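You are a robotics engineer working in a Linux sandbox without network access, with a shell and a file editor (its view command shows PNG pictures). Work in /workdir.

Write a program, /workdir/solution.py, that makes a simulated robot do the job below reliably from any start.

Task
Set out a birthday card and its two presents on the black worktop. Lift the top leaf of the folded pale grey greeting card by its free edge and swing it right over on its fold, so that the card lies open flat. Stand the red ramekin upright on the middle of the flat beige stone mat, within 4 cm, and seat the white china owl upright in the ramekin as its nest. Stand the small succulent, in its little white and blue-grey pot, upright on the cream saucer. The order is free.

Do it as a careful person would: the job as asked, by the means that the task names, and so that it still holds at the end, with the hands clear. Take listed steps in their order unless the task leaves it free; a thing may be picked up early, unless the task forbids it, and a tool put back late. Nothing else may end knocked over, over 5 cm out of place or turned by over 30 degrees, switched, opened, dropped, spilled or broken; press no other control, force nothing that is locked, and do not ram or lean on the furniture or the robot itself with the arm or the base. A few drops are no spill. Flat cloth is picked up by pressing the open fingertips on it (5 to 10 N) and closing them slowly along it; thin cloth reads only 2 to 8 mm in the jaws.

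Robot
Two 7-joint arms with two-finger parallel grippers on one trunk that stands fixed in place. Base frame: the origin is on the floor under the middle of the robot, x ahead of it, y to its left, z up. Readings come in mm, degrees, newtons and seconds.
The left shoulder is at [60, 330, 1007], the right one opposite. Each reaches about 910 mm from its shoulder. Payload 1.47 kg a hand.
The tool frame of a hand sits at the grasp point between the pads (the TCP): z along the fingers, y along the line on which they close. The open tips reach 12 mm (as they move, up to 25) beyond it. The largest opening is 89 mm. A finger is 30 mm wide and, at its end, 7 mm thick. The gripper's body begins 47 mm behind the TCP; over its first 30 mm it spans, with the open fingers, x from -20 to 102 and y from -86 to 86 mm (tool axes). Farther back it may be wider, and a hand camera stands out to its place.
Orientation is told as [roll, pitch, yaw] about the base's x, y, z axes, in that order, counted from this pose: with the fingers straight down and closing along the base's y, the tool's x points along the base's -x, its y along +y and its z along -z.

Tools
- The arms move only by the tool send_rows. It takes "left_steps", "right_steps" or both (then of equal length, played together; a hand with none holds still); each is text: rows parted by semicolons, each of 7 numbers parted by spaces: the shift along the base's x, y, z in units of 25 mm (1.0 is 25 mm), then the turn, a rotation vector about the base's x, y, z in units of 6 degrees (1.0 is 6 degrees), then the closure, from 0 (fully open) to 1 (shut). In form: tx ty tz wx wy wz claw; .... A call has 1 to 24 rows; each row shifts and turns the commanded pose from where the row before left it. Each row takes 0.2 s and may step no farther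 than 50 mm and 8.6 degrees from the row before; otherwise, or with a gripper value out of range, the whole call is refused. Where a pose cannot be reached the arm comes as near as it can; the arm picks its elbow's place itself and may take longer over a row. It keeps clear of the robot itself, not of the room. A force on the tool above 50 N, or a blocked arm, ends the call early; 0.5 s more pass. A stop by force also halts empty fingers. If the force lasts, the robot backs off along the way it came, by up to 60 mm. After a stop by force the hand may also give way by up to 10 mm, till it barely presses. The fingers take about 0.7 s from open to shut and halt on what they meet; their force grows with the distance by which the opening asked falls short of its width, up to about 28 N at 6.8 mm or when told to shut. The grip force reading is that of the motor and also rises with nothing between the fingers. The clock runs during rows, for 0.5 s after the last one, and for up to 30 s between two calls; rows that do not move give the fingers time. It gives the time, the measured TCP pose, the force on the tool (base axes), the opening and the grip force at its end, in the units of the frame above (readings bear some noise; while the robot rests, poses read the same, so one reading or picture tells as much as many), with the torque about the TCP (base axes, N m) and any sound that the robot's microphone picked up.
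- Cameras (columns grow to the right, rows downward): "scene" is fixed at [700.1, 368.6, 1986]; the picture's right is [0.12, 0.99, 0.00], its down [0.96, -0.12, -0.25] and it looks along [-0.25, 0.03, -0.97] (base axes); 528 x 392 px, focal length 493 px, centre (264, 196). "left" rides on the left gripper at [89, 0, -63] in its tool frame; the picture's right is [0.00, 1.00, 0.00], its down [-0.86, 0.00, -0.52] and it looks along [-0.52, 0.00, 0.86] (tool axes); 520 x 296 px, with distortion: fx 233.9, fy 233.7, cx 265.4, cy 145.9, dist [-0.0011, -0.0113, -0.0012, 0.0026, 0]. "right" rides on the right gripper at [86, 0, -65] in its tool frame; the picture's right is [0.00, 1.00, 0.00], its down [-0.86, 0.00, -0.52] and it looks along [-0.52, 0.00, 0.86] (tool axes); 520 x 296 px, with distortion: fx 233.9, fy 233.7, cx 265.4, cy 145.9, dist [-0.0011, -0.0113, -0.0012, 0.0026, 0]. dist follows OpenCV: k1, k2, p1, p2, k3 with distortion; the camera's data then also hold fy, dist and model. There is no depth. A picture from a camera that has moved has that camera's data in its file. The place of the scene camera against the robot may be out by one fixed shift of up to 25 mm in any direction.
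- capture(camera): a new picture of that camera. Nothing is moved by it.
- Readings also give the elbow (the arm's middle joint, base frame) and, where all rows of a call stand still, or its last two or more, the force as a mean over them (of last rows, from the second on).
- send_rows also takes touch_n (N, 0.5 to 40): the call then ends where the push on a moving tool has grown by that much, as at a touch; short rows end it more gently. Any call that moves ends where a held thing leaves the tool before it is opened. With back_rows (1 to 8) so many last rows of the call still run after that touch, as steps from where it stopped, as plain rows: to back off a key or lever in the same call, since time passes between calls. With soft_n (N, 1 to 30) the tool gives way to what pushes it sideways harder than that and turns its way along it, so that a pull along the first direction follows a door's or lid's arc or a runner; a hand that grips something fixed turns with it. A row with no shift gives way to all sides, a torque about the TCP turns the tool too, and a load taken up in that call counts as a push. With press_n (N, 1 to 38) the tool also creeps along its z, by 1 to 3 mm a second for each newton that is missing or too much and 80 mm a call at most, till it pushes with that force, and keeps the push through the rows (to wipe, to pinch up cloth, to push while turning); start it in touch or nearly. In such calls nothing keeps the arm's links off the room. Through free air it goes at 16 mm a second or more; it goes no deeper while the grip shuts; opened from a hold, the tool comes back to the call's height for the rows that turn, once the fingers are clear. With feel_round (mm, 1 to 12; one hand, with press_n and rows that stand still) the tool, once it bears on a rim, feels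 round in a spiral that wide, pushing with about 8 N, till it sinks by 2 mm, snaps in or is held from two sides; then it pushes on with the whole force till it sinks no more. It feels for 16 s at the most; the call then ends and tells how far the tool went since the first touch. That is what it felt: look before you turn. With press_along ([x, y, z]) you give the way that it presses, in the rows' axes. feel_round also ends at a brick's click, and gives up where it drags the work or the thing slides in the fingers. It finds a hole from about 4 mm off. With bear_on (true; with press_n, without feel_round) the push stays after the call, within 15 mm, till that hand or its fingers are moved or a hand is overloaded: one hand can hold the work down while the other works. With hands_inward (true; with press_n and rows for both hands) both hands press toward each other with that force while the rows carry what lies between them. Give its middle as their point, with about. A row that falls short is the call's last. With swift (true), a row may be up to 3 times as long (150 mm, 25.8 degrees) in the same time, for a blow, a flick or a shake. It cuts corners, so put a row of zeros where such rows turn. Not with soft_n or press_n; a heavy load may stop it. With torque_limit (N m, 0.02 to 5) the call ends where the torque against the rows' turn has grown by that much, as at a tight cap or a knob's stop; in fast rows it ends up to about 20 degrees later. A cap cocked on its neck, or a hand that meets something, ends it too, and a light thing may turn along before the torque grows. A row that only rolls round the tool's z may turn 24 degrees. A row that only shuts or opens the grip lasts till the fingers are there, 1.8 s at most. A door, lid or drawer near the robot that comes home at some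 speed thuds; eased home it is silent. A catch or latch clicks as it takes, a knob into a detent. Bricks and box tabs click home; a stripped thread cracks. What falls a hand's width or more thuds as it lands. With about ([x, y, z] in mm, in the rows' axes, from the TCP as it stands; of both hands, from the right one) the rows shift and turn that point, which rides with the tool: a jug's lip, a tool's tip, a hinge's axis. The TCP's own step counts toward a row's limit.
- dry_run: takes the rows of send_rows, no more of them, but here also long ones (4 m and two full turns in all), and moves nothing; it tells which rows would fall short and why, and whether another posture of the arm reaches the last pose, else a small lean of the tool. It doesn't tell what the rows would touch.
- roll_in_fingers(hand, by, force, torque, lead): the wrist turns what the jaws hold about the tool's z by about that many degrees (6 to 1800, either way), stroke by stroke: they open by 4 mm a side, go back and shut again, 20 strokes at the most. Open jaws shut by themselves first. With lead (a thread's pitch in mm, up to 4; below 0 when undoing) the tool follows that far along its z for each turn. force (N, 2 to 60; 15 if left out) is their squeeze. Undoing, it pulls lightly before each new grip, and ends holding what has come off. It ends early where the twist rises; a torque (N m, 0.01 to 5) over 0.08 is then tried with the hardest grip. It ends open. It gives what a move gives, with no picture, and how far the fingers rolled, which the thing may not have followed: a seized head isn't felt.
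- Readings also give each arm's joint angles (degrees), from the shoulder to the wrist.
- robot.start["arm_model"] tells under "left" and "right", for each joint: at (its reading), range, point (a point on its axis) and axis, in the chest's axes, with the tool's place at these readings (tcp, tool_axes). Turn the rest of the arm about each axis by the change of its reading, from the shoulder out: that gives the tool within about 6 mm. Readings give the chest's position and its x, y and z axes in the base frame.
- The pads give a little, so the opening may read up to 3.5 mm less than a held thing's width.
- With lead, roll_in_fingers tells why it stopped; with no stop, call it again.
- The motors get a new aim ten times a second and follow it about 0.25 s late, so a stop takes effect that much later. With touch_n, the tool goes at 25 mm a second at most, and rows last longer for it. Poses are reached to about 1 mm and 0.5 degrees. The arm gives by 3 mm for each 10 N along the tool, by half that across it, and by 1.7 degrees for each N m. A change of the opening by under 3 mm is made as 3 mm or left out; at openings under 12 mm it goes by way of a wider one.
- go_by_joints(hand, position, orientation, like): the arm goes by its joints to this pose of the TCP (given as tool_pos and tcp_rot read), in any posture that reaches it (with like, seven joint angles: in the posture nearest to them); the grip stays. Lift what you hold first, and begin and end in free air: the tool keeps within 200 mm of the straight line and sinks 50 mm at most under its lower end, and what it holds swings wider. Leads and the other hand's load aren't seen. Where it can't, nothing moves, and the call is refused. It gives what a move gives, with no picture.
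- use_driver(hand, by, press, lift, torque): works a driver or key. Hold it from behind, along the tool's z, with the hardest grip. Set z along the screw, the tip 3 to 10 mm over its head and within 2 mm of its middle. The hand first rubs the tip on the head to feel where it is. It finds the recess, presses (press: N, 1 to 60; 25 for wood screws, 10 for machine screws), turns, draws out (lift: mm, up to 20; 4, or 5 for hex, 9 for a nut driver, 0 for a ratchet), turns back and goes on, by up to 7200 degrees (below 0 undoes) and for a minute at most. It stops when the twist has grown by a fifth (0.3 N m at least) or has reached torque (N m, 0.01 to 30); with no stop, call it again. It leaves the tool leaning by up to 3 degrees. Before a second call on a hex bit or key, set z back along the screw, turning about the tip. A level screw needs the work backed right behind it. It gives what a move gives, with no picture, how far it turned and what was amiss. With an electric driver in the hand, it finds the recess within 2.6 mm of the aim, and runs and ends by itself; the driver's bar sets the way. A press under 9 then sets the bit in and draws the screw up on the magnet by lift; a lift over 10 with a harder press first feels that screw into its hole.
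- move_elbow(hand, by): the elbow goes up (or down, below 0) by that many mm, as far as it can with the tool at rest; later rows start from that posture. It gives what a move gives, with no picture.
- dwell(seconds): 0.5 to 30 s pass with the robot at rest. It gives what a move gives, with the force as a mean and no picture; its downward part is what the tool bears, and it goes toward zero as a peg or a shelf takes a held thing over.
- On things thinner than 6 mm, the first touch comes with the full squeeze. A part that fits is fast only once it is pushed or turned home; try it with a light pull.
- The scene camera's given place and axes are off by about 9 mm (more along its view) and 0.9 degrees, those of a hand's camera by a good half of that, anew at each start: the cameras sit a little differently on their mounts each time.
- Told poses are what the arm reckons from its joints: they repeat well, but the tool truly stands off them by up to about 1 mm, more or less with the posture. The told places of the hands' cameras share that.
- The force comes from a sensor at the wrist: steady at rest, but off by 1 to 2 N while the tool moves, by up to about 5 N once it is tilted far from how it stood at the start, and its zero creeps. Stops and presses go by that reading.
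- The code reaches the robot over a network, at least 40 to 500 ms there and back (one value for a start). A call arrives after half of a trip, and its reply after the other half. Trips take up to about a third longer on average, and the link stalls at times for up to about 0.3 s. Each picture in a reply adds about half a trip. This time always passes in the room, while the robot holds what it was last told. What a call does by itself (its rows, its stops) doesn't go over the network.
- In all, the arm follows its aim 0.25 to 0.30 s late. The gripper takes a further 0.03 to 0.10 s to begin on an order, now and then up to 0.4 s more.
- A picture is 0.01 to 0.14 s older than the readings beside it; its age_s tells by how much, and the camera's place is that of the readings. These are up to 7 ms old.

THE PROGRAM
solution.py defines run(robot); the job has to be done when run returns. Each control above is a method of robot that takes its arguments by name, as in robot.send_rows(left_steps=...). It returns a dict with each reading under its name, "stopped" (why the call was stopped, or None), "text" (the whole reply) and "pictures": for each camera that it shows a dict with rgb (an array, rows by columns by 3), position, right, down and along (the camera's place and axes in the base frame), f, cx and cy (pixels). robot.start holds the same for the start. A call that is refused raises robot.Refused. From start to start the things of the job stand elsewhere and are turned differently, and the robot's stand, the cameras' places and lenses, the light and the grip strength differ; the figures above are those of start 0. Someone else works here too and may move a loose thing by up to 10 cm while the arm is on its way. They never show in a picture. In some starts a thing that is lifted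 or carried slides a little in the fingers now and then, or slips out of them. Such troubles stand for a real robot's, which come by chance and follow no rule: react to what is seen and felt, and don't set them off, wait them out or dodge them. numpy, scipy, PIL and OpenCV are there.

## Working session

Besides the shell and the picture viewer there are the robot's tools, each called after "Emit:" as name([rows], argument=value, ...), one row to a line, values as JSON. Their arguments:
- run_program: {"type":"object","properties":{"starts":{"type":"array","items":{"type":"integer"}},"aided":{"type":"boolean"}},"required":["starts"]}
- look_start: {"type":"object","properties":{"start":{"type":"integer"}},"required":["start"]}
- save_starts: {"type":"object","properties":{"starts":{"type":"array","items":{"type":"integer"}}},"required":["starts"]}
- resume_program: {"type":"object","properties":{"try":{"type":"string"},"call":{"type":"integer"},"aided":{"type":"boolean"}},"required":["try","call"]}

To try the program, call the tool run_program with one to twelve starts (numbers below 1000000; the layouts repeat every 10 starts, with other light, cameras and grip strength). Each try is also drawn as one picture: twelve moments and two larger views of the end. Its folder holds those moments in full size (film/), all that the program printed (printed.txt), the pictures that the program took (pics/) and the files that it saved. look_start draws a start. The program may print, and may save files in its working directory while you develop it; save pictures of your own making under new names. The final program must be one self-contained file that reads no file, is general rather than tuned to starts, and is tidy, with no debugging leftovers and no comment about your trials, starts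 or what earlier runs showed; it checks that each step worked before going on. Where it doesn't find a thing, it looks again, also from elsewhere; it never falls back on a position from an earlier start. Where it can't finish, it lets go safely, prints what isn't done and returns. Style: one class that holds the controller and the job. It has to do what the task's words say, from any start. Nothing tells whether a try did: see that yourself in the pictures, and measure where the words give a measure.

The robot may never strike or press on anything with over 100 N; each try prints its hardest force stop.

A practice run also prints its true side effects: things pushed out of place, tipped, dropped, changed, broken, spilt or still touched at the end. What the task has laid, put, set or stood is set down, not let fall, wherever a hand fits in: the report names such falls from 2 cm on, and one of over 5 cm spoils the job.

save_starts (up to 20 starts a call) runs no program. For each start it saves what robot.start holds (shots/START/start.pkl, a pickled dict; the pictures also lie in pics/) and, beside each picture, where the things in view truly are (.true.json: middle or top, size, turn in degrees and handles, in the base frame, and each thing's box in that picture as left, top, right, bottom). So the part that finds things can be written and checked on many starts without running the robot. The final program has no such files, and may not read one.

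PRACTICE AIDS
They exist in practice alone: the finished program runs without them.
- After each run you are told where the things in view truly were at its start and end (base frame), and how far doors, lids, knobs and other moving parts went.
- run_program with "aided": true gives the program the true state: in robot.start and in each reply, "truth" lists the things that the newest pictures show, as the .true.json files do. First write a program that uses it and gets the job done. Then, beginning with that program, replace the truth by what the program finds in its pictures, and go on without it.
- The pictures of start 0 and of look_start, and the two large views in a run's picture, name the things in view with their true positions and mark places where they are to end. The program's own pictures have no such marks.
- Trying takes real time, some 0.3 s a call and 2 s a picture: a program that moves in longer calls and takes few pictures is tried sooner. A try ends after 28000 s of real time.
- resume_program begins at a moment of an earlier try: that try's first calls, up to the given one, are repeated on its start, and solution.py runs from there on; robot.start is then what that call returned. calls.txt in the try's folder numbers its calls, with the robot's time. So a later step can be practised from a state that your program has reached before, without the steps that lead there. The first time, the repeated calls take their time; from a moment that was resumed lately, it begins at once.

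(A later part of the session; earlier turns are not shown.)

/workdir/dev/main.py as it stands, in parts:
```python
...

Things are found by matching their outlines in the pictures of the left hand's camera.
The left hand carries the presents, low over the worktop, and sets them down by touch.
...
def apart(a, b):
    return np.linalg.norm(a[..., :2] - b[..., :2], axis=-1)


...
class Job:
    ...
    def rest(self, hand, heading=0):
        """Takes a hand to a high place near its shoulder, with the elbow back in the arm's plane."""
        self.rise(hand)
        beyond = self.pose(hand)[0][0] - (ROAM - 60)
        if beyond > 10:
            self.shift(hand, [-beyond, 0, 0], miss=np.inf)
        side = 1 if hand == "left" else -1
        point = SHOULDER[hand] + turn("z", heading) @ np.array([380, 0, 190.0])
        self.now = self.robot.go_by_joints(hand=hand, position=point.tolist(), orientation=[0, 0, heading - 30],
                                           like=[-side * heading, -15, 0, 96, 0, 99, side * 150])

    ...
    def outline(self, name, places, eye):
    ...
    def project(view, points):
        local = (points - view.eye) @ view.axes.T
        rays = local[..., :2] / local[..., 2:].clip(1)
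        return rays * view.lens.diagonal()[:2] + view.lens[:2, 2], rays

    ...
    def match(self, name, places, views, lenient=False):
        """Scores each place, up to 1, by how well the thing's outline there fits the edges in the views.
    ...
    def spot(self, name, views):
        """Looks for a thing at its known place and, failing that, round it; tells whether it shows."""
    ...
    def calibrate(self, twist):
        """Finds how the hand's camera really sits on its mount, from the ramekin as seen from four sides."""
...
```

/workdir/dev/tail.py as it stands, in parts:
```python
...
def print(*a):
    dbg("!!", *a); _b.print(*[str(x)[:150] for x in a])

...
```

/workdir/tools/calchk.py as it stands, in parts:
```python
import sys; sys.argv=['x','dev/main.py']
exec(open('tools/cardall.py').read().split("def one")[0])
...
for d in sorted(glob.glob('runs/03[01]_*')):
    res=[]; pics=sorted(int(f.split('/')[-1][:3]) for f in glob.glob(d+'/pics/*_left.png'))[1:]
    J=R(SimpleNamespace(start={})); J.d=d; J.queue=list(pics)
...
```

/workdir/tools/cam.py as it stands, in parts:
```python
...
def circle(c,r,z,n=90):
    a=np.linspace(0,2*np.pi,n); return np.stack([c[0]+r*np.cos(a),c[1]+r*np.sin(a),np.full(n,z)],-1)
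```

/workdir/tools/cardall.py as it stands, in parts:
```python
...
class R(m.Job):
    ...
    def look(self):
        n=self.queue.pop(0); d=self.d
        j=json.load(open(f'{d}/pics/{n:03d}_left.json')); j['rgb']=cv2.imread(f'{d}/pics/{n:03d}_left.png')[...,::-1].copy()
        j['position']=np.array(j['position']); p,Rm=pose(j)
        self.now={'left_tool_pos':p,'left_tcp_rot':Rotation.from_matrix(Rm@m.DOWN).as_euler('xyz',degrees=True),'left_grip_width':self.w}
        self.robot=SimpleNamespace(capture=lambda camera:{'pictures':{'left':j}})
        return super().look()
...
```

Emit:
run_program(starts=[4410,4411,4412,4413,4414,4415,4416,4417,4418,4419,4422,4427], aided=false)

```text
start 4410: the program ran to its end; ended at 358 s after 184 calls; force stops 0; side effects: none; picture: runs/032_start4410/film.png
truly, at the start (base frame, mm): greeting card back leaf middle [400.0, 195.0, 951.0], turned to 31.9 degrees (shut 0.0, open 180.0); ramekin middle [405.0, 435.0, 933.0], turned 44.0 degrees; stone plant mat middle [540.0, 748.0, 914.0], turned 1.0 degrees; white china owl middle [672.0, 416.0, 958.0], turned -82.0 degrees; ramekin top [405.0, 435.0, 918.0], turned 44.0 degrees; small succulent middle [560.0, 390.0, 956.0], turned -124.0 degrees; saucer top [682.0, 184.0, 916.0], turned 166.0 degrees; greeting card middle [400.0, 207.0, 910.0], turned 0.0 degrees; front left hob knob middle [360.0, -205.0, 862.0], turned to 0.0 degrees (shut 0.0, open -270.0); rear left hob knob middle [360.0, -275.0, 862.0], turned to 0.0 degrees (shut 0.0, open -270.0)
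truly, at the end (base frame, mm): greeting card back leaf middle [400.0, 60.0, 910.0], turned to 180.0 degrees (shut 0.0, open 180.0); ramekin middle [538.0, 748.0, 941.0], turned 114.0 degrees; stone plant mat middle [540.0, 748.0, 914.0], turned 1.0 degrees; white china owl middle [538.0, 745.0, 974.0], turned -54.0 degrees; ramekin top [538.0, 748.0, 926.0], turned 114.0 degrees; small succulent middle [682.0, 185.0, 963.0], turned -144.0 degrees; greeting card middle [400.0, 208.0, 910.0], turned 0.0 degrees; scone middle [688.0, -318.0, 985.0]; scone middle [743.0, -383.0, 1064.0]; scone middle [729.0, -346.0, 1024.0]; rear right hob knob middle [360.0, -345.0, 862.0], turned to 0.0 degrees (shut 0.0, open -270.0); rear left hob knob middle [360.0, -275.0, 862.0], turned to 0.0 degrees (shut 0.0, open -270.0); front right hob knob middle [360.0, -415.0, 862.0], turned to 0.0 degrees (shut 0.0, open -270.0); scone middle [728.0, -386.0, 985.0]; front left hob knob middle [360.0, -205.0, 862.0], turned to 0.0 degrees (shut 0.0, open -270.0); scone middle [732.0, -464.0, 985.0]
truly, parts that move: greeting card back leaf turns from 0 (shut) to 180 (open) degrees: 31.9 at the start, 31.8 to 180 on the way, 180 at the end; front left hob knob turns from 0 (shut) to -270 (open) degrees: 0 at the start, 0 to 0 on the way, 0 at the end; rear left hob knob turns from 0 (shut) to -270 (open) degrees: 0 at the start, 0 to 0 on the way, 0 at the end; rear right hob knob turns from 0 (shut) to -270 (open) degrees: 0 at the start, 0 to 0 on the way, 0 at the end; front right hob knob turns from 0 (shut) to -270 (open) degrees: 0 at the start, 0 to 0 on the way, 0 at the end; star lamp button slides from 0 (shut) to 4 (open) mm: -0 at the start, -0 to -0 on the way, -0 at the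 end; left unit top drawer slides from 0 (shut) to 420 (open) mm: 0 at the start, 0 to 0 on the way, 0 at the end; left unit middle drawer slides from 0 (shut) to 420 (open) mm: 0 at the start, 0 to 0 on the way, 0 at the end
Trouble: the fingers touched something on their way round the ramekin
All done.

start 4411: the program ran to its end; ended at 265 s after 176 calls; force stops 0; side effects: none; picture: runs/032_start4411/film.png
truly, at the start (base frame, mm): greeting card back leaf middle [400.0, 145.0, 951.0], turned to 31.9 degrees (shut 0.0, open 180.0); ramekin middle [398.0, 358.0, 933.0], turned 103.0 degrees; stone plant mat middle [532.0, 660.0, 914.0], turned -159.0 degrees; white china owl middle [533.0, 457.0, 958.0], turned -88.0 degrees; ramekin top [398.0, 358.0, 918.0], turned 103.0 degrees; small succulent middle [544.0, 308.0, 956.0], turned -143.0 degrees; saucer top [617.0, -29.0, 916.0], turned 58.0 degrees; greeting card middle [400.0, 157.0, 910.0], turned 0.0 degrees; saucer middle [617.0, -29.0, 920.0], turned 58.0 degrees; left unit top drawer middle [555.0, 192.0, 764.0], slid to 0.0 (shut 0.0, open 420.0); front left hob knob middle [360.0, -255.0, 862.0], turned to 0.0 degrees (shut 0.0, open -270.0)
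truly, at the end (base frame, mm): greeting card back leaf middle [402.0, 10.0, 910.0], turned to 180.0 degrees (shut 0.0, open 180.0); ramekin middle [532.0, 658.0, 941.0], turned 121.0 degrees; stone plant mat middle [532.0, 660.0, 914.0], turned -159.0 degrees; white china owl middle [532.0, 658.0, 974.0], turned -78.0 degrees; ramekin top [532.0, 658.0, 926.0], turned 121.0 degrees; small succulent middle [617.0, -25.0, 963.0], turned -173.0 degrees; saucer top [617.0, -29.0, 916.0], turned 58.0 degrees; scone middle [688.0, -368.0, 985.0]; greeting card middle [402.0, 159.0, 910.0], turned 0.0 degrees; scone middle [729.0, -396.0, 1024.0]; rear left hob knob middle [360.0, -325.0, 862.0], turned to 0.0 degrees (shut 0.0, open -270.0); scone middle [743.0, -433.0, 1064.0]; rear right hob knob middle [360.0, -395.0, 862.0], turned to 0.0 degrees (shut 0.0, open -270.0); front left hob knob middle [360.0, -255.0, 862.0], turned to 0.0 degrees (shut 0.0, open -270.0); front right hob knob middle [360.0, -465.0, 862.0], turned to 0.0 degrees (shut 0.0, open -270.0); scone middle [728.0, -436.0, 985.0]
truly, parts that move: greeting card back leaf turns from 0 (shut) to 180 (open) degrees: 31.9 at the start, 31.7 to 180 on the way, 180 at the end; left unit top drawer slides from 0 (shut) to 420 (open) mm: 0 at the start, 0 to 0 on the way, 0 at the end; front left hob knob turns from 0 (shut) to -270 (open) degrees: 0 at the start, 0 to 0 on the way, 0 at the end; rear left hob knob turns from 0 (shut) to -270 (open) degrees: 0 at the start, 0 to 0 on the way, 0 at the end; rear right hob knob turns from 0 (shut) to -270 (open) degrees: 0 at the start, 0 to 0 on the way, 0 at the end; front right hob knob turns from 0 (shut) to -270 (open) degrees: 0 at the start, 0 to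 0 on the way, 0 at the end; star lamp button slides from 0 (shut) to 4 (open) mm: -0 at the start, -0 to -0 on the way, -0 at the end
All done.

start 4412: the program ran to its end; ended at 295 s after 187 calls; force stops 0; side effects: none; picture: runs/032_start4412/film.png
truly, at the start (base frame, mm): greeting card back leaf middle [400.0, 145.0, 951.0], turned to 31.9 degrees (shut 0.0, open 180.0); ramekin middle [476.0, 407.0, 933.0], turned -150.0 degrees; stone plant mat middle [552.0, 748.0, 914.0], turned 148.0 degrees; white china owl middle [613.0, 456.0, 958.0], turned -79.0 degrees; ramekin top [476.0, 407.0, 918.0], turned -150.0 degrees; small succulent middle [636.0, 343.0, 956.0], turned -139.0 degrees; saucer top [649.0, 63.0, 916.0], turned 18.0 degrees; greeting card middle [400.0, 157.0, 910.0], turned 0.0 degrees; saucer middle [649.0, 63.0, 920.0], turned 18.0 degrees
truly, at the end (base frame, mm): greeting card back leaf middle [400.0, 10.0, 910.0], turned to 180.0 degrees (shut 0.0, open 180.0); ramekin middle [552.0, 747.0, 941.0], turned -104.0 degrees; stone plant mat middle [552.0, 748.0, 914.0], turned 148.0 degrees; white china owl middle [550.0, 747.0, 974.0], turned -66.0 degrees; small succulent middle [648.0, 64.0, 963.0], turned -166.0 degrees; scone middle [688.0, -368.0, 985.0]; greeting card middle [399.0, 158.0, 910.0], turned 0.0 degrees; scone middle [729.0, -396.0, 1024.0]; rear left hob knob middle [360.0, -325.0, 862.0], turned to 0.0 degrees (shut 0.0, open -270.0); scone middle [743.0, -433.0, 1064.0]; rear right hob knob middle [360.0, -395.0, 862.0], turned to 0.0 degrees (shut 0.0, open -270.0); front left hob knob middle [360.0, -255.0, 862.0], turned to 0.0 degrees (shut 0.0, open -270.0); front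 right hob knob middle [360.0, -465.0, 862.0], turned to 0.0 degrees (shut 0.0, open -270.0); scone middle [728.0, -436.0, 985.0]; grey butter dish cover middle [765.0, -258.0, 1010.0], turned -88.0 degrees; scone middle [754.0, -474.0, 1024.0]
truly, parts that move: greeting card back leaf turns from 0 (shut) to 180 (open) degrees: 31.9 at the start, 31.9 to 180 on the way, 180 at the end; rear left hob knob turns from 0 (shut) to -270 (open) degrees: 0 at the start, 0 to 0 on the way, 0 at the end; rear right hob knob turns from 0 (shut) to -270 (open) degrees: 0 at the start, 0 to 0 on the way, 0 at the end; front left hob knob turns from 0 (shut) to -270 (open) degrees: 0 at the start, 0 to 0 on the way, 0 at the end; front right hob knob turns from 0 (shut) to -270 (open) degrees: 0 at the start, 0 to 0 on the way, 0 at the end; star lamp button slides from 0 (shut) to 4 (open) mm: -0 at the start, -0 to -0 on the way, -0 at the end; left unit top drawer slides from 0 (shut) to 420 (open) mm: 0 at the start, 0 to 0 on the way, 0 at the end; left unit middle drawer slides from 0 (shut) to 420 (open) mm: 0 at the start, 0 to 0 on the way, 0 at the end
Trouble: the ramekin is no longer where it was
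All done.

start 4413: the program ran to its end; ended at 292 s after 174 calls; force stops 0; side effects: none; picture: runs/032_start4413/film.png
truly, at the start (base frame, mm): greeting card back leaf middle [350.0, 145.0, 951.0], turned to 31.9 degrees (shut 0.0, open 180.0); ramekin middle [326.0, 316.0, 933.0], turned 58.0 degrees; stone plant mat middle [464.0, 651.0, 914.0], turned 103.0 degrees; white china owl middle [631.0, 456.0, 958.0], turned -5.0 degrees; ramekin top [326.0, 316.0, 918.0], turned 58.0 degrees; small succulent middle [522.0, 316.0, 956.0], turned -113.0 degrees; saucer top [627.0, -34.0, 916.0], turned -95.0 degrees; scone middle [638.0, -368.0, 985.0]; scone middle [679.0, -396.0, 1024.0]; scone middle [693.0, -433.0, 1064.0]; rear left hob knob middle [310.0, -325.0, 862.0], turned to 0.0 degrees (shut 0.0, open -270.0); scone middle [678.0, -436.0, 985.0]; rear right hob knob middle [310.0, -395.0, 862.0], turned to 0.0 degrees (shut 0.0, open -270.0); front left hob knob middle [310.0, -255.0, 862.0], turned to 0.0 degrees (shut 0.0, open -270.0); grey butter dish cover middle [715.0, -258.0, 1010.0], turned -88.0 degrees; scone middle [718.0, -370.0, 985.0]
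truly, at the end (base frame, mm): greeting card back leaf middle [352.0, 5.0, 910.0], turned to 180.0 degrees (shut 0.0, open 180.0); ramekin middle [463.0, 650.0, 941.0], turned 88.0 degrees; stone plant mat middle [464.0, 651.0, 914.0], turned 103.0 degrees; white china owl middle [462.0, 650.0, 974.0], turned 6.0 degrees; small succulent middle [627.0, -33.0, 963.0], turned -143.0 degrees; saucer top [627.0, -34.0, 916.0], turned -95.0 degrees; scone middle [638.0, -368.0, 985.0]; scone middle [679.0, -396.0, 1024.0]; scone middle [693.0, -433.0, 1064.0]; scone middle [678.0, -436.0, 985.0]; grey butter dish cover middle [715.0, -258.0, 1010.0], turned -88.0 degrees; scone middle [704.0, -474.0, 1024.0]; greeting card middle [353.0, 153.0, 910.0], turned 0.0 degrees; scone middle [718.0, -370.0, 985.0]; rear left hob knob middle [310.0, -325.0, 862.0], turned to 0.0 degrees (shut 0.0, open -270.0); grey butter dish middle [715.0, -258.0, 974.0], turned -88.0 degrees
truly, parts that move: greeting card back leaf turns from 0 (shut) to 180 (open) degrees: 31.9 at the start, 31.9 to 180 on the way, 180 at the end; rear left hob knob turns from 0 (shut) to -270 (open) degrees: 0 at the start, 0 to 0 on the way, 0 at the end; rear right hob knob turns from 0 (shut) to -270 (open) degrees: 0 at the start, 0 to 0 on the way, 0 at the end; front left hob knob turns from 0 (shut) to -270 (open) degrees: 0 at the start, 0 to 0 on the way, 0 at the end; left unit top drawer slides from 0 (shut) to 420 (open) mm: 0 at the start, 0 to 0 on the way, 0 at the end; star lamp button slides from 0 (shut) to 4 (open) mm: -0 at the start, -0 to -0 on the way, -0 at the end; front right hob knob turns from 0 (shut) to -270 (open) degrees: 0 at the start, 0 to 0 on the way, 0 at the end
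All done.

start 4414: the program ran to its end; ended at 343 s after 180 calls; force stops 0; side effects: none; picture: runs/032_start4414/film.png
truly, at the start (base frame, mm): greeting card back leaf middle [400.0, 195.0, 951.0], turned to 31.9 degrees (shut 0.0, open 180.0); ramekin middle [454.0, 468.0, 933.0], turned 129.0 degrees; stone plant mat middle [570.0, 798.0, 914.0], turned 15.0 degrees; white china owl middle [644.0, 514.0, 958.0], turned 93.0 degrees; ramekin top [454.0, 468.0, 918.0], turned 129.0 degrees; small succulent middle [537.0, 212.0, 956.0], turned -53.0 degrees; saucer top [525.0, 13.0, 916.0], turned -11.0 degrees; greeting card middle [400.0, 207.0, 910.0], turned 0.0 degrees; saucer middle [525.0, 13.0, 920.0], turned -11.0 degrees; front left hob knob middle [360.0, -205.0, 862.0], turned to 0.0 degrees (shut 0.0, open -270.0); rear left hob knob middle [360.0, -275.0, 862.0], turned to 0.0 degrees (shut 0.0, open -270.0)
truly, at the end (base frame, mm): greeting card back leaf middle [392.0, 58.0, 910.0], turned to 180.0 degrees (shut 0.0, open 180.0); ramekin middle [571.0, 796.0, 941.0], turned 128.0 degrees; stone plant mat middle [570.0, 798.0, 914.0], turned 15.0 degrees; white china owl middle [571.0, 796.0, 974.0], turned 104.0 degrees; small succulent middle [525.0, 14.0, 963.0], turned -74.0 degrees; saucer top [525.0, 13.0, 916.0], turned -11.0 degrees; greeting card middle [394.0, 206.0, 910.0], turned -1.0 degrees; scone middle [688.0, -318.0, 985.0]; scone middle [743.0, -383.0, 1064.0]; scone middle [729.0, -346.0, 1024.0]; rear right hob knob middle [360.0, -345.0, 862.0], turned to 0.0 degrees (shut 0.0, open -270.0); rear left hob knob middle [360.0, -275.0, 862.0], turned to 0.0 degrees (shut 0.0, open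 -270.0); front right hob knob middle [360.0, -415.0, 862.0], turned to 0.0 degrees (shut 0.0, open -270.0); scone middle [728.0, -386.0, 985.0]; front left hob knob middle [360.0, -205.0, 862.0], turned to 0.0 degrees (shut 0.0, open -270.0); scone middle [732.0, -465.0, 985.0]
truly, parts that move: greeting card back leaf turns from 0 (shut) to 180 (open) degrees: 31.9 at the start, 31.9 to 180 on the way, 180 at the end; front left hob knob turns from 0 (shut) to -270 (open) degrees: 0 at the start, 0 to 0 on the way, 0 at the end; rear left hob knob turns from 0 (shut) to -270 (open) degrees: 0 at the start, 0 to 0 on the way, 0 at the end; rear right hob knob turns from 0 (shut) to -270 (open) degrees: 0 at the start, 0 to 0 on the way, 0 at the end; front right hob knob turns from 0 (shut) to -270 (open) degrees: 0 at the start, 0 to 0 on the way, 0 at the end; left unit top drawer slides from 0 (shut) to 420 (open) mm: 0 at the start, 0 to 0 on the way, 0 at the end; star lamp button slides from 0 (shut) to 4 (open) mm: -0 at the start, -0 to -0 on the way, -0 at the end; left unit middle drawer slides from 0 (shut) to 420 (open) mm: 0 at the start, 0 to 0 on the way, 0 at the end
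All done.

start 4415: the program ran to its end; ended at 312 s after 206 calls; force stops 0; side effects: none; picture: runs/032_start4415/film.png
truly, at the start (base frame, mm): greeting card back leaf middle [400.0, 245.0, 951.0], turned to 31.9 degrees (shut 0.0, open 180.0); ramekin middle [426.0, 489.0, 933.0], turned -63.0 degrees; stone plant mat middle [341.0, 723.0, 914.0], turned 77.0 degrees; white china owl middle [616.0, 523.0, 958.0], turned -104.0 degrees; ramekin top [426.0, 489.0, 918.0], turned -63.0 degrees; small succulent middle [669.0, 416.0, 956.0], turned -179.0 degrees; saucer top [657.0, 211.0, 916.0], turned -172.0 degrees; greeting card middle [400.0, 257.0, 910.0], turned 0.0 degrees; front left hob knob middle [360.0, -155.0, 862.0], turned to 0.0 degrees (shut 0.0, open -270.0); saucer middle [657.0, 211.0, 920.0], turned -172.0 degrees; rear left hob knob middle [360.0, -225.0, 862.0], turned to 0.0 degrees (shut 0.0, open -270.0); rear right hob knob middle [360.0, -295.0, 862.0], turned to 0.0 degrees (shut 0.0, open -270.0); grey butter dish cover middle [765.0, -158.0, 1010.0], turned -88.0 degrees
truly, at the end (base frame, mm): greeting card back leaf middle [402.0, 113.0, 910.0], turned to 180.0 degrees (shut 0.0, open 180.0); ramekin middle [343.0, 723.0, 941.0], turned -64.0 degrees; stone plant mat middle [341.0, 723.0, 914.0], turned 77.0 degrees; white china owl middle [342.0, 724.0, 974.0], turned -97.0 degrees; small succulent middle [656.0, 212.0, 963.0], turned 162.0 degrees; greeting card middle [403.0, 261.0, 910.0], turned 0.0 degrees; scone middle [743.0, -333.0, 1064.0]; scone middle [688.0, -268.0, 985.0]; scone middle [729.0, -296.0, 1024.0]; front right hob knob middle [360.0, -365.0, 862.0], turned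 to 0.0 degrees (shut 0.0, open -270.0); rear right hob knob middle [360.0, -295.0, 862.0], turned to 0.0 degrees (shut 0.0, open -270.0); scone middle [728.0, -336.0, 985.0]; rear left hob knob middle [360.0, -225.0, 862.0], turned to 0.0 degrees (shut 0.0, open -270.0); scone middle [754.0, -374.0, 1024.0]; top left oven knob middle [360.0, -455.0, 862.0], turned to 0.0 degrees (shut 0.0, open 270.0); scone middle [732.0, -415.0, 985.0]
truly, parts that move: greeting card back leaf turns from 0 (shut) to 180 (open) degrees: 31.9 at the start, 31.9 to 180 on the way, 180 at the end; front left hob knob turns from 0 (shut) to -270 (open) degrees: 0 at the start, 0 to 0 on the way, 0 at the end; rear left hob knob turns from 0 (shut) to -270 (open) degrees: 0 at the start, 0 to 0 on the way, 0 at the end; rear right hob knob turns from 0 (shut) to -270 (open) degrees: 0 at the start, 0 to 0 on the way, 0 at the end; front right hob knob turns from 0 (shut) to -270 (open) degrees: 0 at the start, 0 to 0 on the way, 0 at the end; top left oven knob turns from 0 (shut) to 270 (open) degrees: 0 at the start, 0 to 0 on the way, 0 at the end; star lamp button slides from 0 (shut) to 4 (open) mm: -0 at the start, -0 to -0 on the way, -0 at the end; left unit top drawer slides from 0 (shut) to 420 (open) mm: 0 at the start, 0 to 0 on the way, 0 at the end
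Trouble: the owl is no longer where it was
Trouble: the owl slid in the fingers
All done.

start 4416: the program ran to its end; ended at 668 s after 374 calls; force stops 0; side effects: none; picture: runs/032_start4416/film.png
truly, at the start (base frame, mm): greeting card back leaf middle [450.0, 195.0, 951.0], turned to 31.9 degrees (shut 0.0, open 180.0); ramekin middle [433.0, 464.0, 933.0], turned -164.0 degrees; stone plant mat middle [342.0, 651.0, 914.0], turned -159.0 degrees; white china owl middle [558.0, 452.0, 958.0], turned 159.0 degrees; ramekin top [433.0, 464.0, 918.0], turned -164.0 degrees; small succulent middle [704.0, 395.0, 956.0], turned 90.0 degrees; saucer top [661.0, 237.0, 916.0], turned 34.0 degrees; greeting card middle [450.0, 207.0, 910.0], turned 0.0 degrees; front left hob knob middle [410.0, -205.0, 862.0], turned to 0.0 degrees (shut 0.0, open -270.0); rear left hob knob middle [410.0, -275.0, 862.0], turned to 0.0 degrees (shut 0.0, open -270.0); saucer middle [661.0, 237.0, 920.0], turned 34.0 degrees
truly, at the end (base frame, mm): greeting card back leaf middle [450.0, 62.0, 910.0], turned to 180.0 degrees (shut 0.0, open 180.0); ramekin middle [343.0, 650.0, 941.0], turned -160.0 degrees; stone plant mat middle [342.0, 651.0, 914.0], turned -159.0 degrees; white china owl middle [344.0, 649.0, 974.0], turned 169.0 degrees; small succulent middle [706.0, 392.0, 956.0], turned 98.0 degrees; saucer top [661.0, 237.0, 916.0], turned 34.0 degrees; greeting card middle [450.0, 210.0, 910.0], turned 0.0 degrees; rear right hob knob middle [410.0, -345.0, 862.0], turned to 0.0 degrees (shut 0.0, open -270.0); rear left hob knob middle [410.0, -275.0, 862.0], turned to 0.0 degrees (shut 0.0, open -270.0); front right hob knob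 middle [410.0, -415.0, 862.0], turned to 0.0 degrees (shut 0.0, open -270.0); front left hob knob middle [410.0, -205.0, 862.0], turned to 0.0 degrees (shut 0.0, open -270.0); scone middle [738.0, -318.0, 985.0]; saucer middle [661.0, 237.0, 920.0], turned 34.0 degrees; top left oven knob middle [410.0, -505.0, 862.0], turned to 0.0 degrees (shut 0.0, open 270.0); scone middle [779.0, -346.0, 1024.0]; scone middle [778.0, -386.0, 985.0]
truly, parts that move: greeting card back leaf turns from 0 (shut) to 180 (open) degrees: 31.9 at the start, 31.9 to 180 on the way, 180 at the end; front left hob knob turns from 0 (shut) to -270 (open) degrees: 0 at the start, 0 to 0 on the way, 0 at the end; rear left hob knob turns from 0 (shut) to -270 (open) degrees: 0 at the start, 0 to 0 on the way, 0 at the end; rear right hob knob turns from 0 (shut) to -270 (open) degrees: 0 at the start, 0 to 0 on the way, 0 at the end; front right hob knob turns from 0 (shut) to -270 (open) degrees: 0 at the start, 0 to 0 on the way, 0 at the end; top left oven knob turns from 0 (shut) to 270 (open) degrees: 0 at the start, 0 to 0 on the way, 0 at the end; left unit top drawer slides from 0 (shut) to 420 (open) mm: 0 at the start, 0 to 0 on the way, 0 at the end; bottom left oven knob turns from 0 (shut) to 270 (open) degrees: 0 at the start, 0 to 0 on the way, 0 at the end
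Trouble: the succulent slid in the fingers
Trouble: the succulent slid in the fingers
Trouble: the succulent slid in the fingers
Trouble: the succulent slid in the fingers
Trouble: the succulent slid in the fingers
Trouble: the succulent slid in the fingers
Trouble: the succulent slid in the fingers
Trouble: the succulent slid in the fingers
Trouble: the succulent slid in the fingers
Trouble: the succulent slid in the fingers
Not done: the succulent on the saucer

start 4417: the program ran to its end; ended at 291 s after 170 calls; force stops 0; side effects: none; picture: runs/032_start4417/film.png
truly, at the start (base frame, mm): greeting card back leaf middle [450.0, 145.0, 951.0], turned to 31.9 degrees (shut 0.0, open 180.0); ramekin middle [474.0, 419.0, 933.0], turned -47.0 degrees; stone plant mat middle [479.0, 677.0, 914.0], turned -150.0 degrees; white china owl middle [633.0, 412.0, 958.0], turned -78.0 degrees; ramekin top [474.0, 419.0, 918.0], turned -47.0 degrees; small succulent middle [720.0, 246.0, 956.0], turned -108.0 degrees; saucer top [643.0, 27.0, 916.0], turned 62.0 degrees; greeting card middle [450.0, 157.0, 910.0], turned 0.0 degrees; saucer middle [643.0, 27.0, 920.0], turned 62.0 degrees; front left hob knob middle [410.0, -255.0, 862.0], turned to 0.0 degrees (shut 0.0, open -270.0); rear left hob knob middle [410.0, -325.0, 862.0], turned to 0.0 degrees (shut 0.0, open -270.0)
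truly, at the end (base frame, mm): greeting card back leaf middle [451.0, 9.0, 910.0], turned to 180.0 degrees (shut 0.0, open 180.0); ramekin middle [481.0, 675.0, 941.0], turned -35.0 degrees; stone plant mat middle [479.0, 677.0, 914.0], turned -150.0 degrees; white china owl middle [480.0, 677.0, 974.0], turned -61.0 degrees; ramekin top [481.0, 675.0, 926.0], turned -35.0 degrees; small succulent middle [643.0, 27.0, 963.0], turned -129.0 degrees; greeting card middle [452.0, 157.0, 910.0], turned 0.0 degrees; rear left hob knob middle [410.0, -325.0, 862.0], turned to 0.0 degrees (shut 0.0, open -270.0); rear right hob knob middle [410.0, -395.0, 862.0], turned to 0.0 degrees (shut 0.0, open -270.0); front left hob knob middle [410.0, -255.0, 862.0], turned to 0.0 degrees (shut 0.0, open -270.0); front right hob knob middle [410.0, -465.0, 862.0], turned to 0.0 degrees (shut 0.0, open -270.0); scone middle [738.0, -368.0, 985.0]; scone middle [793.0, -433.0, 1064.0]; top left oven knob middle [410.0, -555.0, 862.0], turned to 0.0 degrees (shut 0.0, open 270.0); grey butter dish cover middle [815.0, -258.0, 1010.0], turned -88.0 degrees; scone middle [804.0, -474.0, 1024.0]
truly, parts that move: greeting card back leaf turns from 0 (shut) to 180 (open) degrees: 31.9 at the start, 31.9 to 180 on the way, 180 at the end; front left hob knob turns from 0 (shut) to -270 (open) degrees: 0 at the start, 0 to 0 on the way, 0 at the end; rear left hob knob turns from 0 (shut) to -270 (open) degrees: 0 at the start, 0 to 0 on the way, 0 at the end; rear right hob knob turns from 0 (shut) to -270 (open) degrees: 0 at the start, 0 to 0 on the way, 0 at the end; front right hob knob turns from 0 (shut) to -270 (open) degrees: 0 at the start, 0 to 0 on the way, 0 at the end;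 top left oven knob turns from 0 (shut) to 270 (open) degrees: 0 at the start, 0 to 0 on the way, 0 at the end; left unit top drawer slides from 0 (shut) to 420 (open) mm: 0 at the start, 0 to 0 on the way, 0 at the end; star lamp button slides from 0 (shut) to 4 (open) mm: -0 at the start, -0 to -0 on the way, -0 at the end
All done.

start 4418: the program ran to its end; ended at 255 s after 170 calls; force stops 0; side effects: none; picture: runs/032_start4418/film.png
truly, at the start (base frame, mm): greeting card back leaf middle [400.0, 195.0, 951.0], turned to 31.9 degrees (shut 0.0, open 180.0); ramekin middle [365.0, 375.0, 933.0], turned 75.0 degrees; stone plant mat middle [604.0, 716.0, 914.0], turned -110.0 degrees; white china owl middle [673.0, 504.0, 958.0], turned -85.0 degrees; ramekin top [365.0, 375.0, 918.0], turned 75.0 degrees; small succulent middle [568.0, 341.0, 956.0], turned 21.0 degrees; saucer top [675.0, 107.0, 916.0], turned 39.0 degrees; greeting card middle [400.0, 207.0, 910.0], turned 0.0 degrees; saucer middle [675.0, 107.0, 920.0], turned 39.0 degrees; front left hob knob middle [360.0, -205.0, 862.0], turned to 0.0 degrees (shut 0.0, open -270.0); rear left hob knob middle [360.0, -275.0, 862.0], turned to 0.0 degrees (shut 0.0, open -270.0); left unit top drawer middle [555.0, 242.0, 764.0], slid to 0.0 (shut 0.0, open 420.0)
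truly, at the end (base frame, mm): greeting card back leaf middle [402.0, 61.0, 910.0], turned to 180.0 degrees (shut 0.0, open 180.0); ramekin middle [602.0, 715.0, 941.0], turned 73.0 degrees; stone plant mat middle [604.0, 716.0, 914.0], turned -110.0 degrees; white china owl middle [601.0, 715.0, 974.0], turned -75.0 degrees; small succulent middle [674.0, 107.0, 963.0], turned 0.0 degrees; greeting card middle [403.0, 209.0, 910.0], turned 0.0 degrees; scone middle [688.0, -318.0, 985.0]; scone middle [729.0, -346.0, 1024.0]; rear right hob knob middle [360.0, -345.0, 862.0], turned to 0.0 degrees (shut 0.0, open -270.0); rear left hob knob middle [360.0, -275.0, 862.0], turned to 0.0 degrees (shut 0.0, open -270.0); front right hob knob middle [360.0, -415.0, 862.0], turned to 0.0 degrees (shut 0.0, open -270.0); front left hob knob middle [360.0, -205.0, 862.0], turned to 0.0 degrees (shut 0.0, open -270.0); scone middle [754.0, -424.0, 1024.0]; scone middle [732.0, -465.0, 985.0]; top left oven knob middle [360.0, -505.0, 862.0], turned to 0.0 degrees (shut 0.0, open 270.0); scone middle [768.0, -320.0, 985.0]
truly, parts that move: greeting card back leaf turns from 0 (shut) to 180 (open) degrees: 31.9 at the start, 31.9 to 180 on the way, 180 at the end; front left hob knob turns from 0 (shut) to -270 (open) degrees: 0 at the start, 0 to 0 on the way, 0 at the end; rear left hob knob turns from 0 (shut) to -270 (open) degrees: 0 at the start, 0 to 0 on the way, 0 at the end; left unit top drawer slides from 0 (shut) to 420 (open) mm: 0 at the start, 0 to 0 on the way, 0 at the end; rear right hob knob turns from 0 (shut) to -270 (open) degrees: 0 at the start, 0 to 0 on the way, 0 at the end; front right hob knob turns from 0 (shut) to -270 (open) degrees: 0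 at the start, 0 to 0 on the way, 0 at the end; top left oven knob turns from 0 (shut) to 270 (open) degrees: 0 at the start, 0 to 0 on the way, 0 at the end
All done.

start 4419: the program ran to its end; ended at 340 s after 204 calls; force stops 0; side effects: none; picture: runs/032_start4419/film.png
truly, at the start (base frame, mm): greeting card back leaf middle [400.0, 195.0, 951.0], turned to 31.9 degrees (shut 0.0, open 180.0); ramekin middle [355.0, 439.0, 933.0], turned -84.0 degrees; stone plant mat middle [294.0, 657.0, 914.0], turned -134.0 degrees; white china owl middle [613.0, 461.0, 958.0], turned 170.0 degrees; ramekin top [355.0, 439.0, 918.0], turned -84.0 degrees; small succulent middle [572.0, 194.0, 956.0], turned -89.0 degrees; saucer top [533.0, 12.0, 916.0], turned -98.0 degrees; saucer middle [533.0, 12.0, 920.0], turned -98.0 degrees; greeting card middle [400.0, 207.0, 910.0], turned 0.0 degrees; front left hob knob middle [360.0, -205.0, 862.0], turned to 0.0 degrees (shut 0.0, open -270.0); rear left hob knob middle [360.0, -275.0, 862.0], turned to 0.0 degrees (shut 0.0, open -270.0); two-tone candle jar middle [777.0, 561.0, 965.0], turned -90.0 degrees
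truly, at the end (base frame, mm): greeting card back leaf middle [393.0, 60.0, 910.0], turned to 180.0 degrees (shut 0.0, open 180.0); ramekin middle [295.0, 654.0, 941.0], turned -79.0 degrees; stone plant mat middle [294.0, 657.0, 914.0], turned -134.0 degrees; white china owl middle [294.0, 653.0, 974.0], turned -176.0 degrees; small succulent middle [533.0, 11.0, 963.0], turned -106.0 degrees; saucer top [533.0, 12.0, 916.0], turned -98.0 degrees; greeting card middle [392.0, 208.0, 910.0], turned 0.0 degrees; scone middle [688.0, -318.0, 985.0]; scone middle [743.0, -383.0, 1064.0]; scone middle [729.0, -346.0, 1024.0]; rear right hob knob middle [360.0, -345.0, 862.0], turned to 0.0 degrees (shut 0.0, open -270.0); rear left hob knob middle [360.0, -275.0, 862.0], turned to 0.0 degrees (shut 0.0, open -270.0); front right hob knob middle [360.0, -415.0, 862.0], turned to 0.0 degrees (shut 0.0, open -270.0); scone middle [728.0, -386.0, 985.0]; front left hob knob middle [360.0, -205.0, 862.0], turned to 0.0 degrees (shut 0.0, open -270.0); scone middle [754.0, -424.0, 1024.0]
truly, parts that move: greeting card back leaf turns from 0 (shut) to 180 (open) degrees: 31.9 at the start, 31.9 to 180 on the way, 180 at the end; front left hob knob turns from 0 (shut) to -270 (open) degrees: 0 at the start, 0 to 0 on the way, 0 at the end; rear left hob knob turns from 0 (shut) to -270 (open) degrees: 0 at the start, 0 to 0 on the way, 0 at the end; rear right hob knob turns from 0 (shut) to -270 (open) degrees: 0 at the start, 0 to 0 on the way, 0 at the end; front right hob knob turns from 0 (shut) to -270 (open) degrees: 0 at the start, 0 to 0 on the way, 0 at the end; top left oven knob turns from 0 (shut) to 270 (open) degrees: 0 at the start, 0 to 0 on the way, 0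 at the end; left unit top drawer slides from 0 (shut) to 420 (open) mm: 0 at the start, 0 to 0 on the way, 0 at the end; left unit middle drawer slides from 0 (shut) to 420 (open) mm: 0 at the start, 0 to 0 on the way, 0 at the end
Trouble: the succulent slipped out
All done.

start 4422: the program ran to its end; ended at 625 s after 367 calls; force stops 0; side effects: none; picture: runs/032_start4422/film.png
truly, at the start (base frame, mm): greeting card back leaf middle [400.0, 145.0, 951.0], turned to 31.9 degrees (shut 0.0, open 180.0); ramekin middle [476.0, 407.0, 933.0], turned -150.0 degrees; stone plant mat middle [552.0, 748.0, 914.0], turned 148.0 degrees; white china owl middle [613.0, 456.0, 958.0], turned -79.0 degrees; ramekin top [476.0, 407.0, 918.0], turned -150.0 degrees; small succulent middle [636.0, 343.0, 956.0], turned -139.0 degrees; saucer top [649.0, 63.0, 916.0], turned 18.0 degrees; greeting card middle [400.0, 157.0, 910.0], turned 0.0 degrees; saucer middle [649.0, 63.0, 920.0], turned 18.0 degrees; front left hob knob middle [360.0, -255.0, 862.0], turned to 0.0 degrees (shut 0.0, open -270.0); two-tone candle jar middle [777.0, 511.0, 965.0], turned -90.0 degrees
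truly, at the end (base frame, mm): greeting card back leaf middle [404.0, 8.0, 910.0], turned to 180.0 degrees (shut 0.0, open 180.0); ramekin middle [551.0, 747.0, 941.0], turned -136.0 degrees; stone plant mat middle [552.0, 748.0, 914.0], turned 148.0 degrees; white china owl middle [710.0, 451.0, 958.0], turned -67.0 degrees; ramekin top [551.0, 747.0, 926.0], turned -136.0 degrees; small succulent middle [649.0, 65.0, 963.0], turned -164.0 degrees; scone middle [688.0, -368.0, 985.0]; greeting card middle [403.0, 156.0, 910.0], turned 0.0 degrees; scone middle [729.0, -396.0, 1024.0]; scone middle [743.0, -433.0, 1064.0]; rear left hob knob middle [360.0, -325.0, 862.0], turned to 0.0 degrees (shut 0.0, open -270.0); rear right hob knob middle [360.0, -395.0, 862.0], turned to 0.0 degrees (shut 0.0, open -270.0); front left hob knob middle [360.0, -255.0, 862.0], turned to 0.0 degrees (shut 0.0, open -270.0); front right hob knob middle [360.0, -465.0, 862.0], turned to 0.0 degrees (shut 0.0, open -270.0); scone middle [728.0, -436.0, 985.0]; grey butter dish cover middle [765.0, -258.0, 1010.0], turned -88.0 degrees
truly, parts that move: greeting card back leaf turns from 0 (shut) to 180 (open) degrees: 31.9 at the start, 31.9 to 180 on the way, 180 at the end; front left hob knob turns from 0 (shut) to -270 (open) degrees: 0 at the start, 0 to 0 on the way, 0 at the end; rear left hob knob turns from 0 (shut) to -270 (open) degrees: 0 at the start, 0 to 0 on the way, 0 at the end; rear right hob knob turns from 0 (shut) to -270 (open) degrees: 0 at the start, 0 to 0 on the way, 0 at the end; front right hob knob turns from 0 (shut) to -270 (open) degrees: 0 at the start, 0 to 0 on the way, 0 at the end; star lamp button slides from 0 (shut) to 4 (open) mm: -0 at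 the start, -0 to -0 on the way, -0 at the end
Trouble: the owl is no longer where it was
Trouble: the fingers touched something on their way round the owl
Trouble: the fingers touched something on their way round the owl
Trouble: the fingers touched something on their way round the owl
Trouble: the fingers touched something on their way round the owl
Trouble: the fingers touched something on their way round the owl
Trouble: the fingers touched something on their way round the owl
Trouble: the fingers touched something on their way round the owl
Trouble: the fingers touched something on their way round the owl
Trouble: the fingers touched something on their way round the owl
Not done: the owl in the ramekin

start 4427: the program ran to its end; ended at 337 s after 214 calls; force stops 0; side effects: none; picture: runs/032_start4427/film.png
truly, at the start (base frame, mm): greeting card back leaf middle [450.0, 145.0, 951.0], turned to 31.9 degrees (shut 0.0, open 180.0); ramekin middle [474.0, 419.0, 933.0], turned -47.0 degrees; stone plant mat middle [479.0, 677.0, 914.0], turned -150.0 degrees; white china owl middle [633.0, 412.0, 958.0], turned -78.0 degrees; ramekin top [474.0, 419.0, 918.0], turned -47.0 degrees; small succulent middle [720.0, 246.0, 956.0], turned -108.0 degrees; saucer top [643.0, 27.0, 916.0], turned 62.0 degrees; greeting card middle [450.0, 157.0, 910.0], turned 0.0 degrees; saucer middle [643.0, 27.0, 920.0], turned 62.0 degrees
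truly, at the end (base frame, mm): greeting card back leaf middle [449.0, 9.0, 910.0], turned to 180.0 degrees (shut 0.0, open 180.0); ramekin middle [479.0, 676.0, 941.0], turned -34.0 degrees; stone plant mat middle [479.0, 677.0, 914.0], turned -150.0 degrees; white china owl middle [478.0, 678.0, 974.0], turned -49.0 degrees; ramekin top [479.0, 676.0, 926.0], turned -34.0 degrees; small succulent middle [643.0, 28.0, 963.0], turned -129.0 degrees; greeting card middle [451.0, 157.0, 910.0], turned -1.0 degrees; rear left hob knob middle [410.0, -325.0, 862.0], turned to 0.0 degrees (shut 0.0, open -270.0); rear right hob knob middle [410.0, -395.0, 862.0], turned to 0.0 degrees (shut 0.0, open -270.0); front left hob knob middle [410.0, -255.0, 862.0], turned to 0.0 degrees (shut 0.0, open -270.0); front right hob knob middle [410.0, -465.0, 862.0], turned to 0.0 degrees (shut 0.0, open -270.0); scone middle [738.0, -368.0, 985.0]; scone middle [793.0, -433.0, 1064.0]; top left oven knob middle [410.0, -555.0, 862.0], turned to 0.0 degrees (shut 0.0, open 270.0); scone middle [778.0, -436.0, 985.0]; grey butter dish cover middle [815.0, -258.0, 1010.0], turned -88.0 degrees
truly, parts that move: greeting card back leaf turns from 0 (shut) to 180 (open) degrees: 31.9 at the start, 31.9 to 180 on the way, 180 at the end; rear left hob knob turns from 0 (shut) to -270 (open) degrees: 0 at the start, 0 to 0 on the way, 0 at the end; rear right hob knob turns from 0 (shut) to -270 (open) degrees: 0 at the start, 0 to 0 on the way, 0 at the end; front left hob knob turns from 0 (shut) to -270 (open) degrees: 0 at the start, 0 to 0 on the way, 0 at the end; front right hob knob turns from 0 (shut) to -270 (open) degrees: 0 at the start, 0 to 0 on the way, 0 at the end;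 top left oven knob turns from 0 (shut) to 270 (open) degrees: 0 at the start, 0 to 0 on the way, 0 at the end; left unit top drawer slides from 0 (shut) to 420 (open) mm: 0 at the start, 0 to 0 on the way, 0 at the end; star lamp button slides from 0 (shut) to 4 (open) mm: -0 at the start, -0 to -0 on the way, -0 at the end
Trouble: the owl is no longer where it was
Trouble: the owl slid in the fingers
All done.
```

```bash
cd /workdir; cat > tools/replay.py <<'E'
import sys, json, cv2, glob, numpy as np, importlib.util, os
from types import SimpleNamespace
from scipy.spatial.transform import Rotation
cv2.setNumThreads(1)
spec=importlib.util.spec_from_file_location('m',os.environ.get('PROG','dev/main.py')); m=importlib.util.module_from_spec(spec); spec.loader.exec_module(m)
T=np.array([[0,1,0],[-0.857,0,-0.515],[-0.515,0,0.857]])
np.set_printoptions(precision=2,suppress=True,linewidth=220)
def pose(j):
    Rm=Rotation.from_matrix(np.array([j['right'],j['down'],j['along']]).T@T).as_matrix(); return np.array(j['position'])-Rm@m.CAMERA,Rm
class R(m.Job):
    queue=[]; w=89
    def travel(self,*a,**k): pass
    def look(self):
        n=self.queue.pop(0); d=self.d
        j=json.load(open(f'{d}/pics/{n:03d}_left.json')); j['rgb']=cv2.imread(f'{d}/pics/{n:03d}_left.png')[...,::-1].copy()
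        j['position']=np.array(j['position']); p,Rm=pose(j)
        self.now={'left_tool_pos':p,'left_tcp_rot':Rotation.from_matrix(Rm@m.DOWN).as_euler('xyz',degrees=True),'left_grip_width':self.w}
        self.robot=SimpleNamespace(capture=lambda camera:{'pictures':{'left':j}})
        return super().look()
    def see(self,n,w=89):
        self.queue=[n]; self.w=w; return self.look()
def piclist(d): return sorted(int(f.split('/')[-1].split('_')[0]) for f in glob.glob(d+'/pics/*_left.png'))[1:]
def picpose(d,n): return pose(json.load(open(f'{d}/pics/{n:03d}_left.json')))
def load(d):
    J=R(SimpleNamespace(start={})); J.d=d; J.queue=piclist(d)
    for t in range(3):
        try: J.calibrate(0); break
        except RuntimeError: pass
    return J
def draw(J,v,name,places,label=''):
    im=v.picture['rgb'][...,::-1].copy()
    for pp,col in zip(places,((0,255,0),(0,0,255),(255,255,0))):
        pts,_,sh,_=J.outline(name,pp[None],v.eye)
        for q in J.project(v,pts[0])[0]: cv2.circle(im,tuple(int(x) for x in q.clip(-999,999)),2,col,-1)
    cv2.putText(im,label,(4,14),0,0.5,(0,255,255),1); return im
E
python3 - <<'E'
exec(open('tools/replay.py').read())
d='runs/032_start4416'; J=load(d); print(J.mount)
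pics=piclist(d); P=[picpose(d,n) for n in pics]
low=[i for i,(p,r) in enumerate(P) if p[2]<972 and m.apart(p,np.array([705,394]))<20]
tiles=[]
for i in low[:4]:
    h,a,b=pics[i-1:i+2]
    J.at={'succulent':np.array([705,394,910,0,0.])}
    v=J.see(h); J.spot('succulent',[v]); hov=J.at['succulent']; print(h,'hover',hov[:2],J.match('succulent',hov[None],[v]), 'tool z',J.pose('left')[1][:,2])
    v1=J.see(a); J.spot('succulent',[v1]); cl=J.at['succulent']; print(a,'close',cl[:2],J.match('succulent',cl[None],[v1]),J.match('succulent',hov[None],[v1]))
    p,rot=J.pose('left'); v2=J.see(b,77); p2,rot2=J.pose('left')
    hold=(hov[:3]-p)@rot; hold[1]=0
    foot=np.array([*p2+rot2@hold,0,0]); slides=np.arange(-6,39,1.5); sc=J.match('succulent',foot-np.outer(slides,[0,0,1,0,0]),[v2])
    print('  ',sc, slides[sc.argmax()])
    if len(tiles)<2: tiles.append(np.hstack([draw(J,v1,'succulent',[hov],str(a)),draw(J,v2,'succulent',[foot,foot-[0,0,slides[sc.argmax()],0,0]],str(b))]))
cv2.imwrite('view/s4416.png',np.vstack(tiles))
E
```

```text
[ 9.05 -2.53 -4.93  0.08 -0.02 -0.38]
120 hover [701.06 397.38] [0.56] tool z [ 0.32 -0.11 -0.94]
122 close [701.62 397.  ] [0.46] [0.45]
   [0.18 0.32 0.35 0.31 0.26 0.25 0.23 0.22 0.23 0.22 0.26 0.27 0.27 0.28 0.28 0.3  0.32 0.37 0.39 0.4  0.41 0.42 0.45 0.48 0.53 0.54 0.5  0.43 0.37 0.33] 31.5
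148 hover [701.25 397.56] [0.55] tool z [ 0.32 -0.12 -0.94]
150 close [702.38 397.  ] [0.48] [0.46]
   [0.16 0.28 0.32 0.26 0.23 0.19 0.19 0.2  0.2  0.22 0.23 0.26 0.27 0.26 0.27 0.28 0.31 0.33 0.35 0.39 0.4  0.42 0.45 0.49 0.51 0.51 0.45 0.39 0.34 0.32] 30.0
175 hover [701.25 397.19] [0.53] tool z [ 0.33 -0.11 -0.94]
177 close [702.   396.81] [0.43] [0.42]
   [0.22 0.37 0.35 0.31 0.26 0.22 0.21 0.2  0.22 0.23 0.27 0.28 0.28 0.3  0.32 0.34 0.36 0.37 0.38 0.39 0.4  0.42 0.45 0.5  0.53 0.5  0.44 0.38 0.33 0.31] 30.0
202 hover [702.56 396.06] [0.57] tool z [ 0.32 -0.12 -0.94]
204 close [701.62 396.25] [0.41] [0.4]
   [0.14 0.25 0.38 0.31 0.32 0.27 0.26 0.24 0.23 0.24 0.23 0.26 0.26 0.28 0.28 0.29 0.3  0.33 0.37 0.39 0.4  0.41 0.42 0.46 0.51 0.56 0.57 0.52 0.45 0.39] 33.0
```

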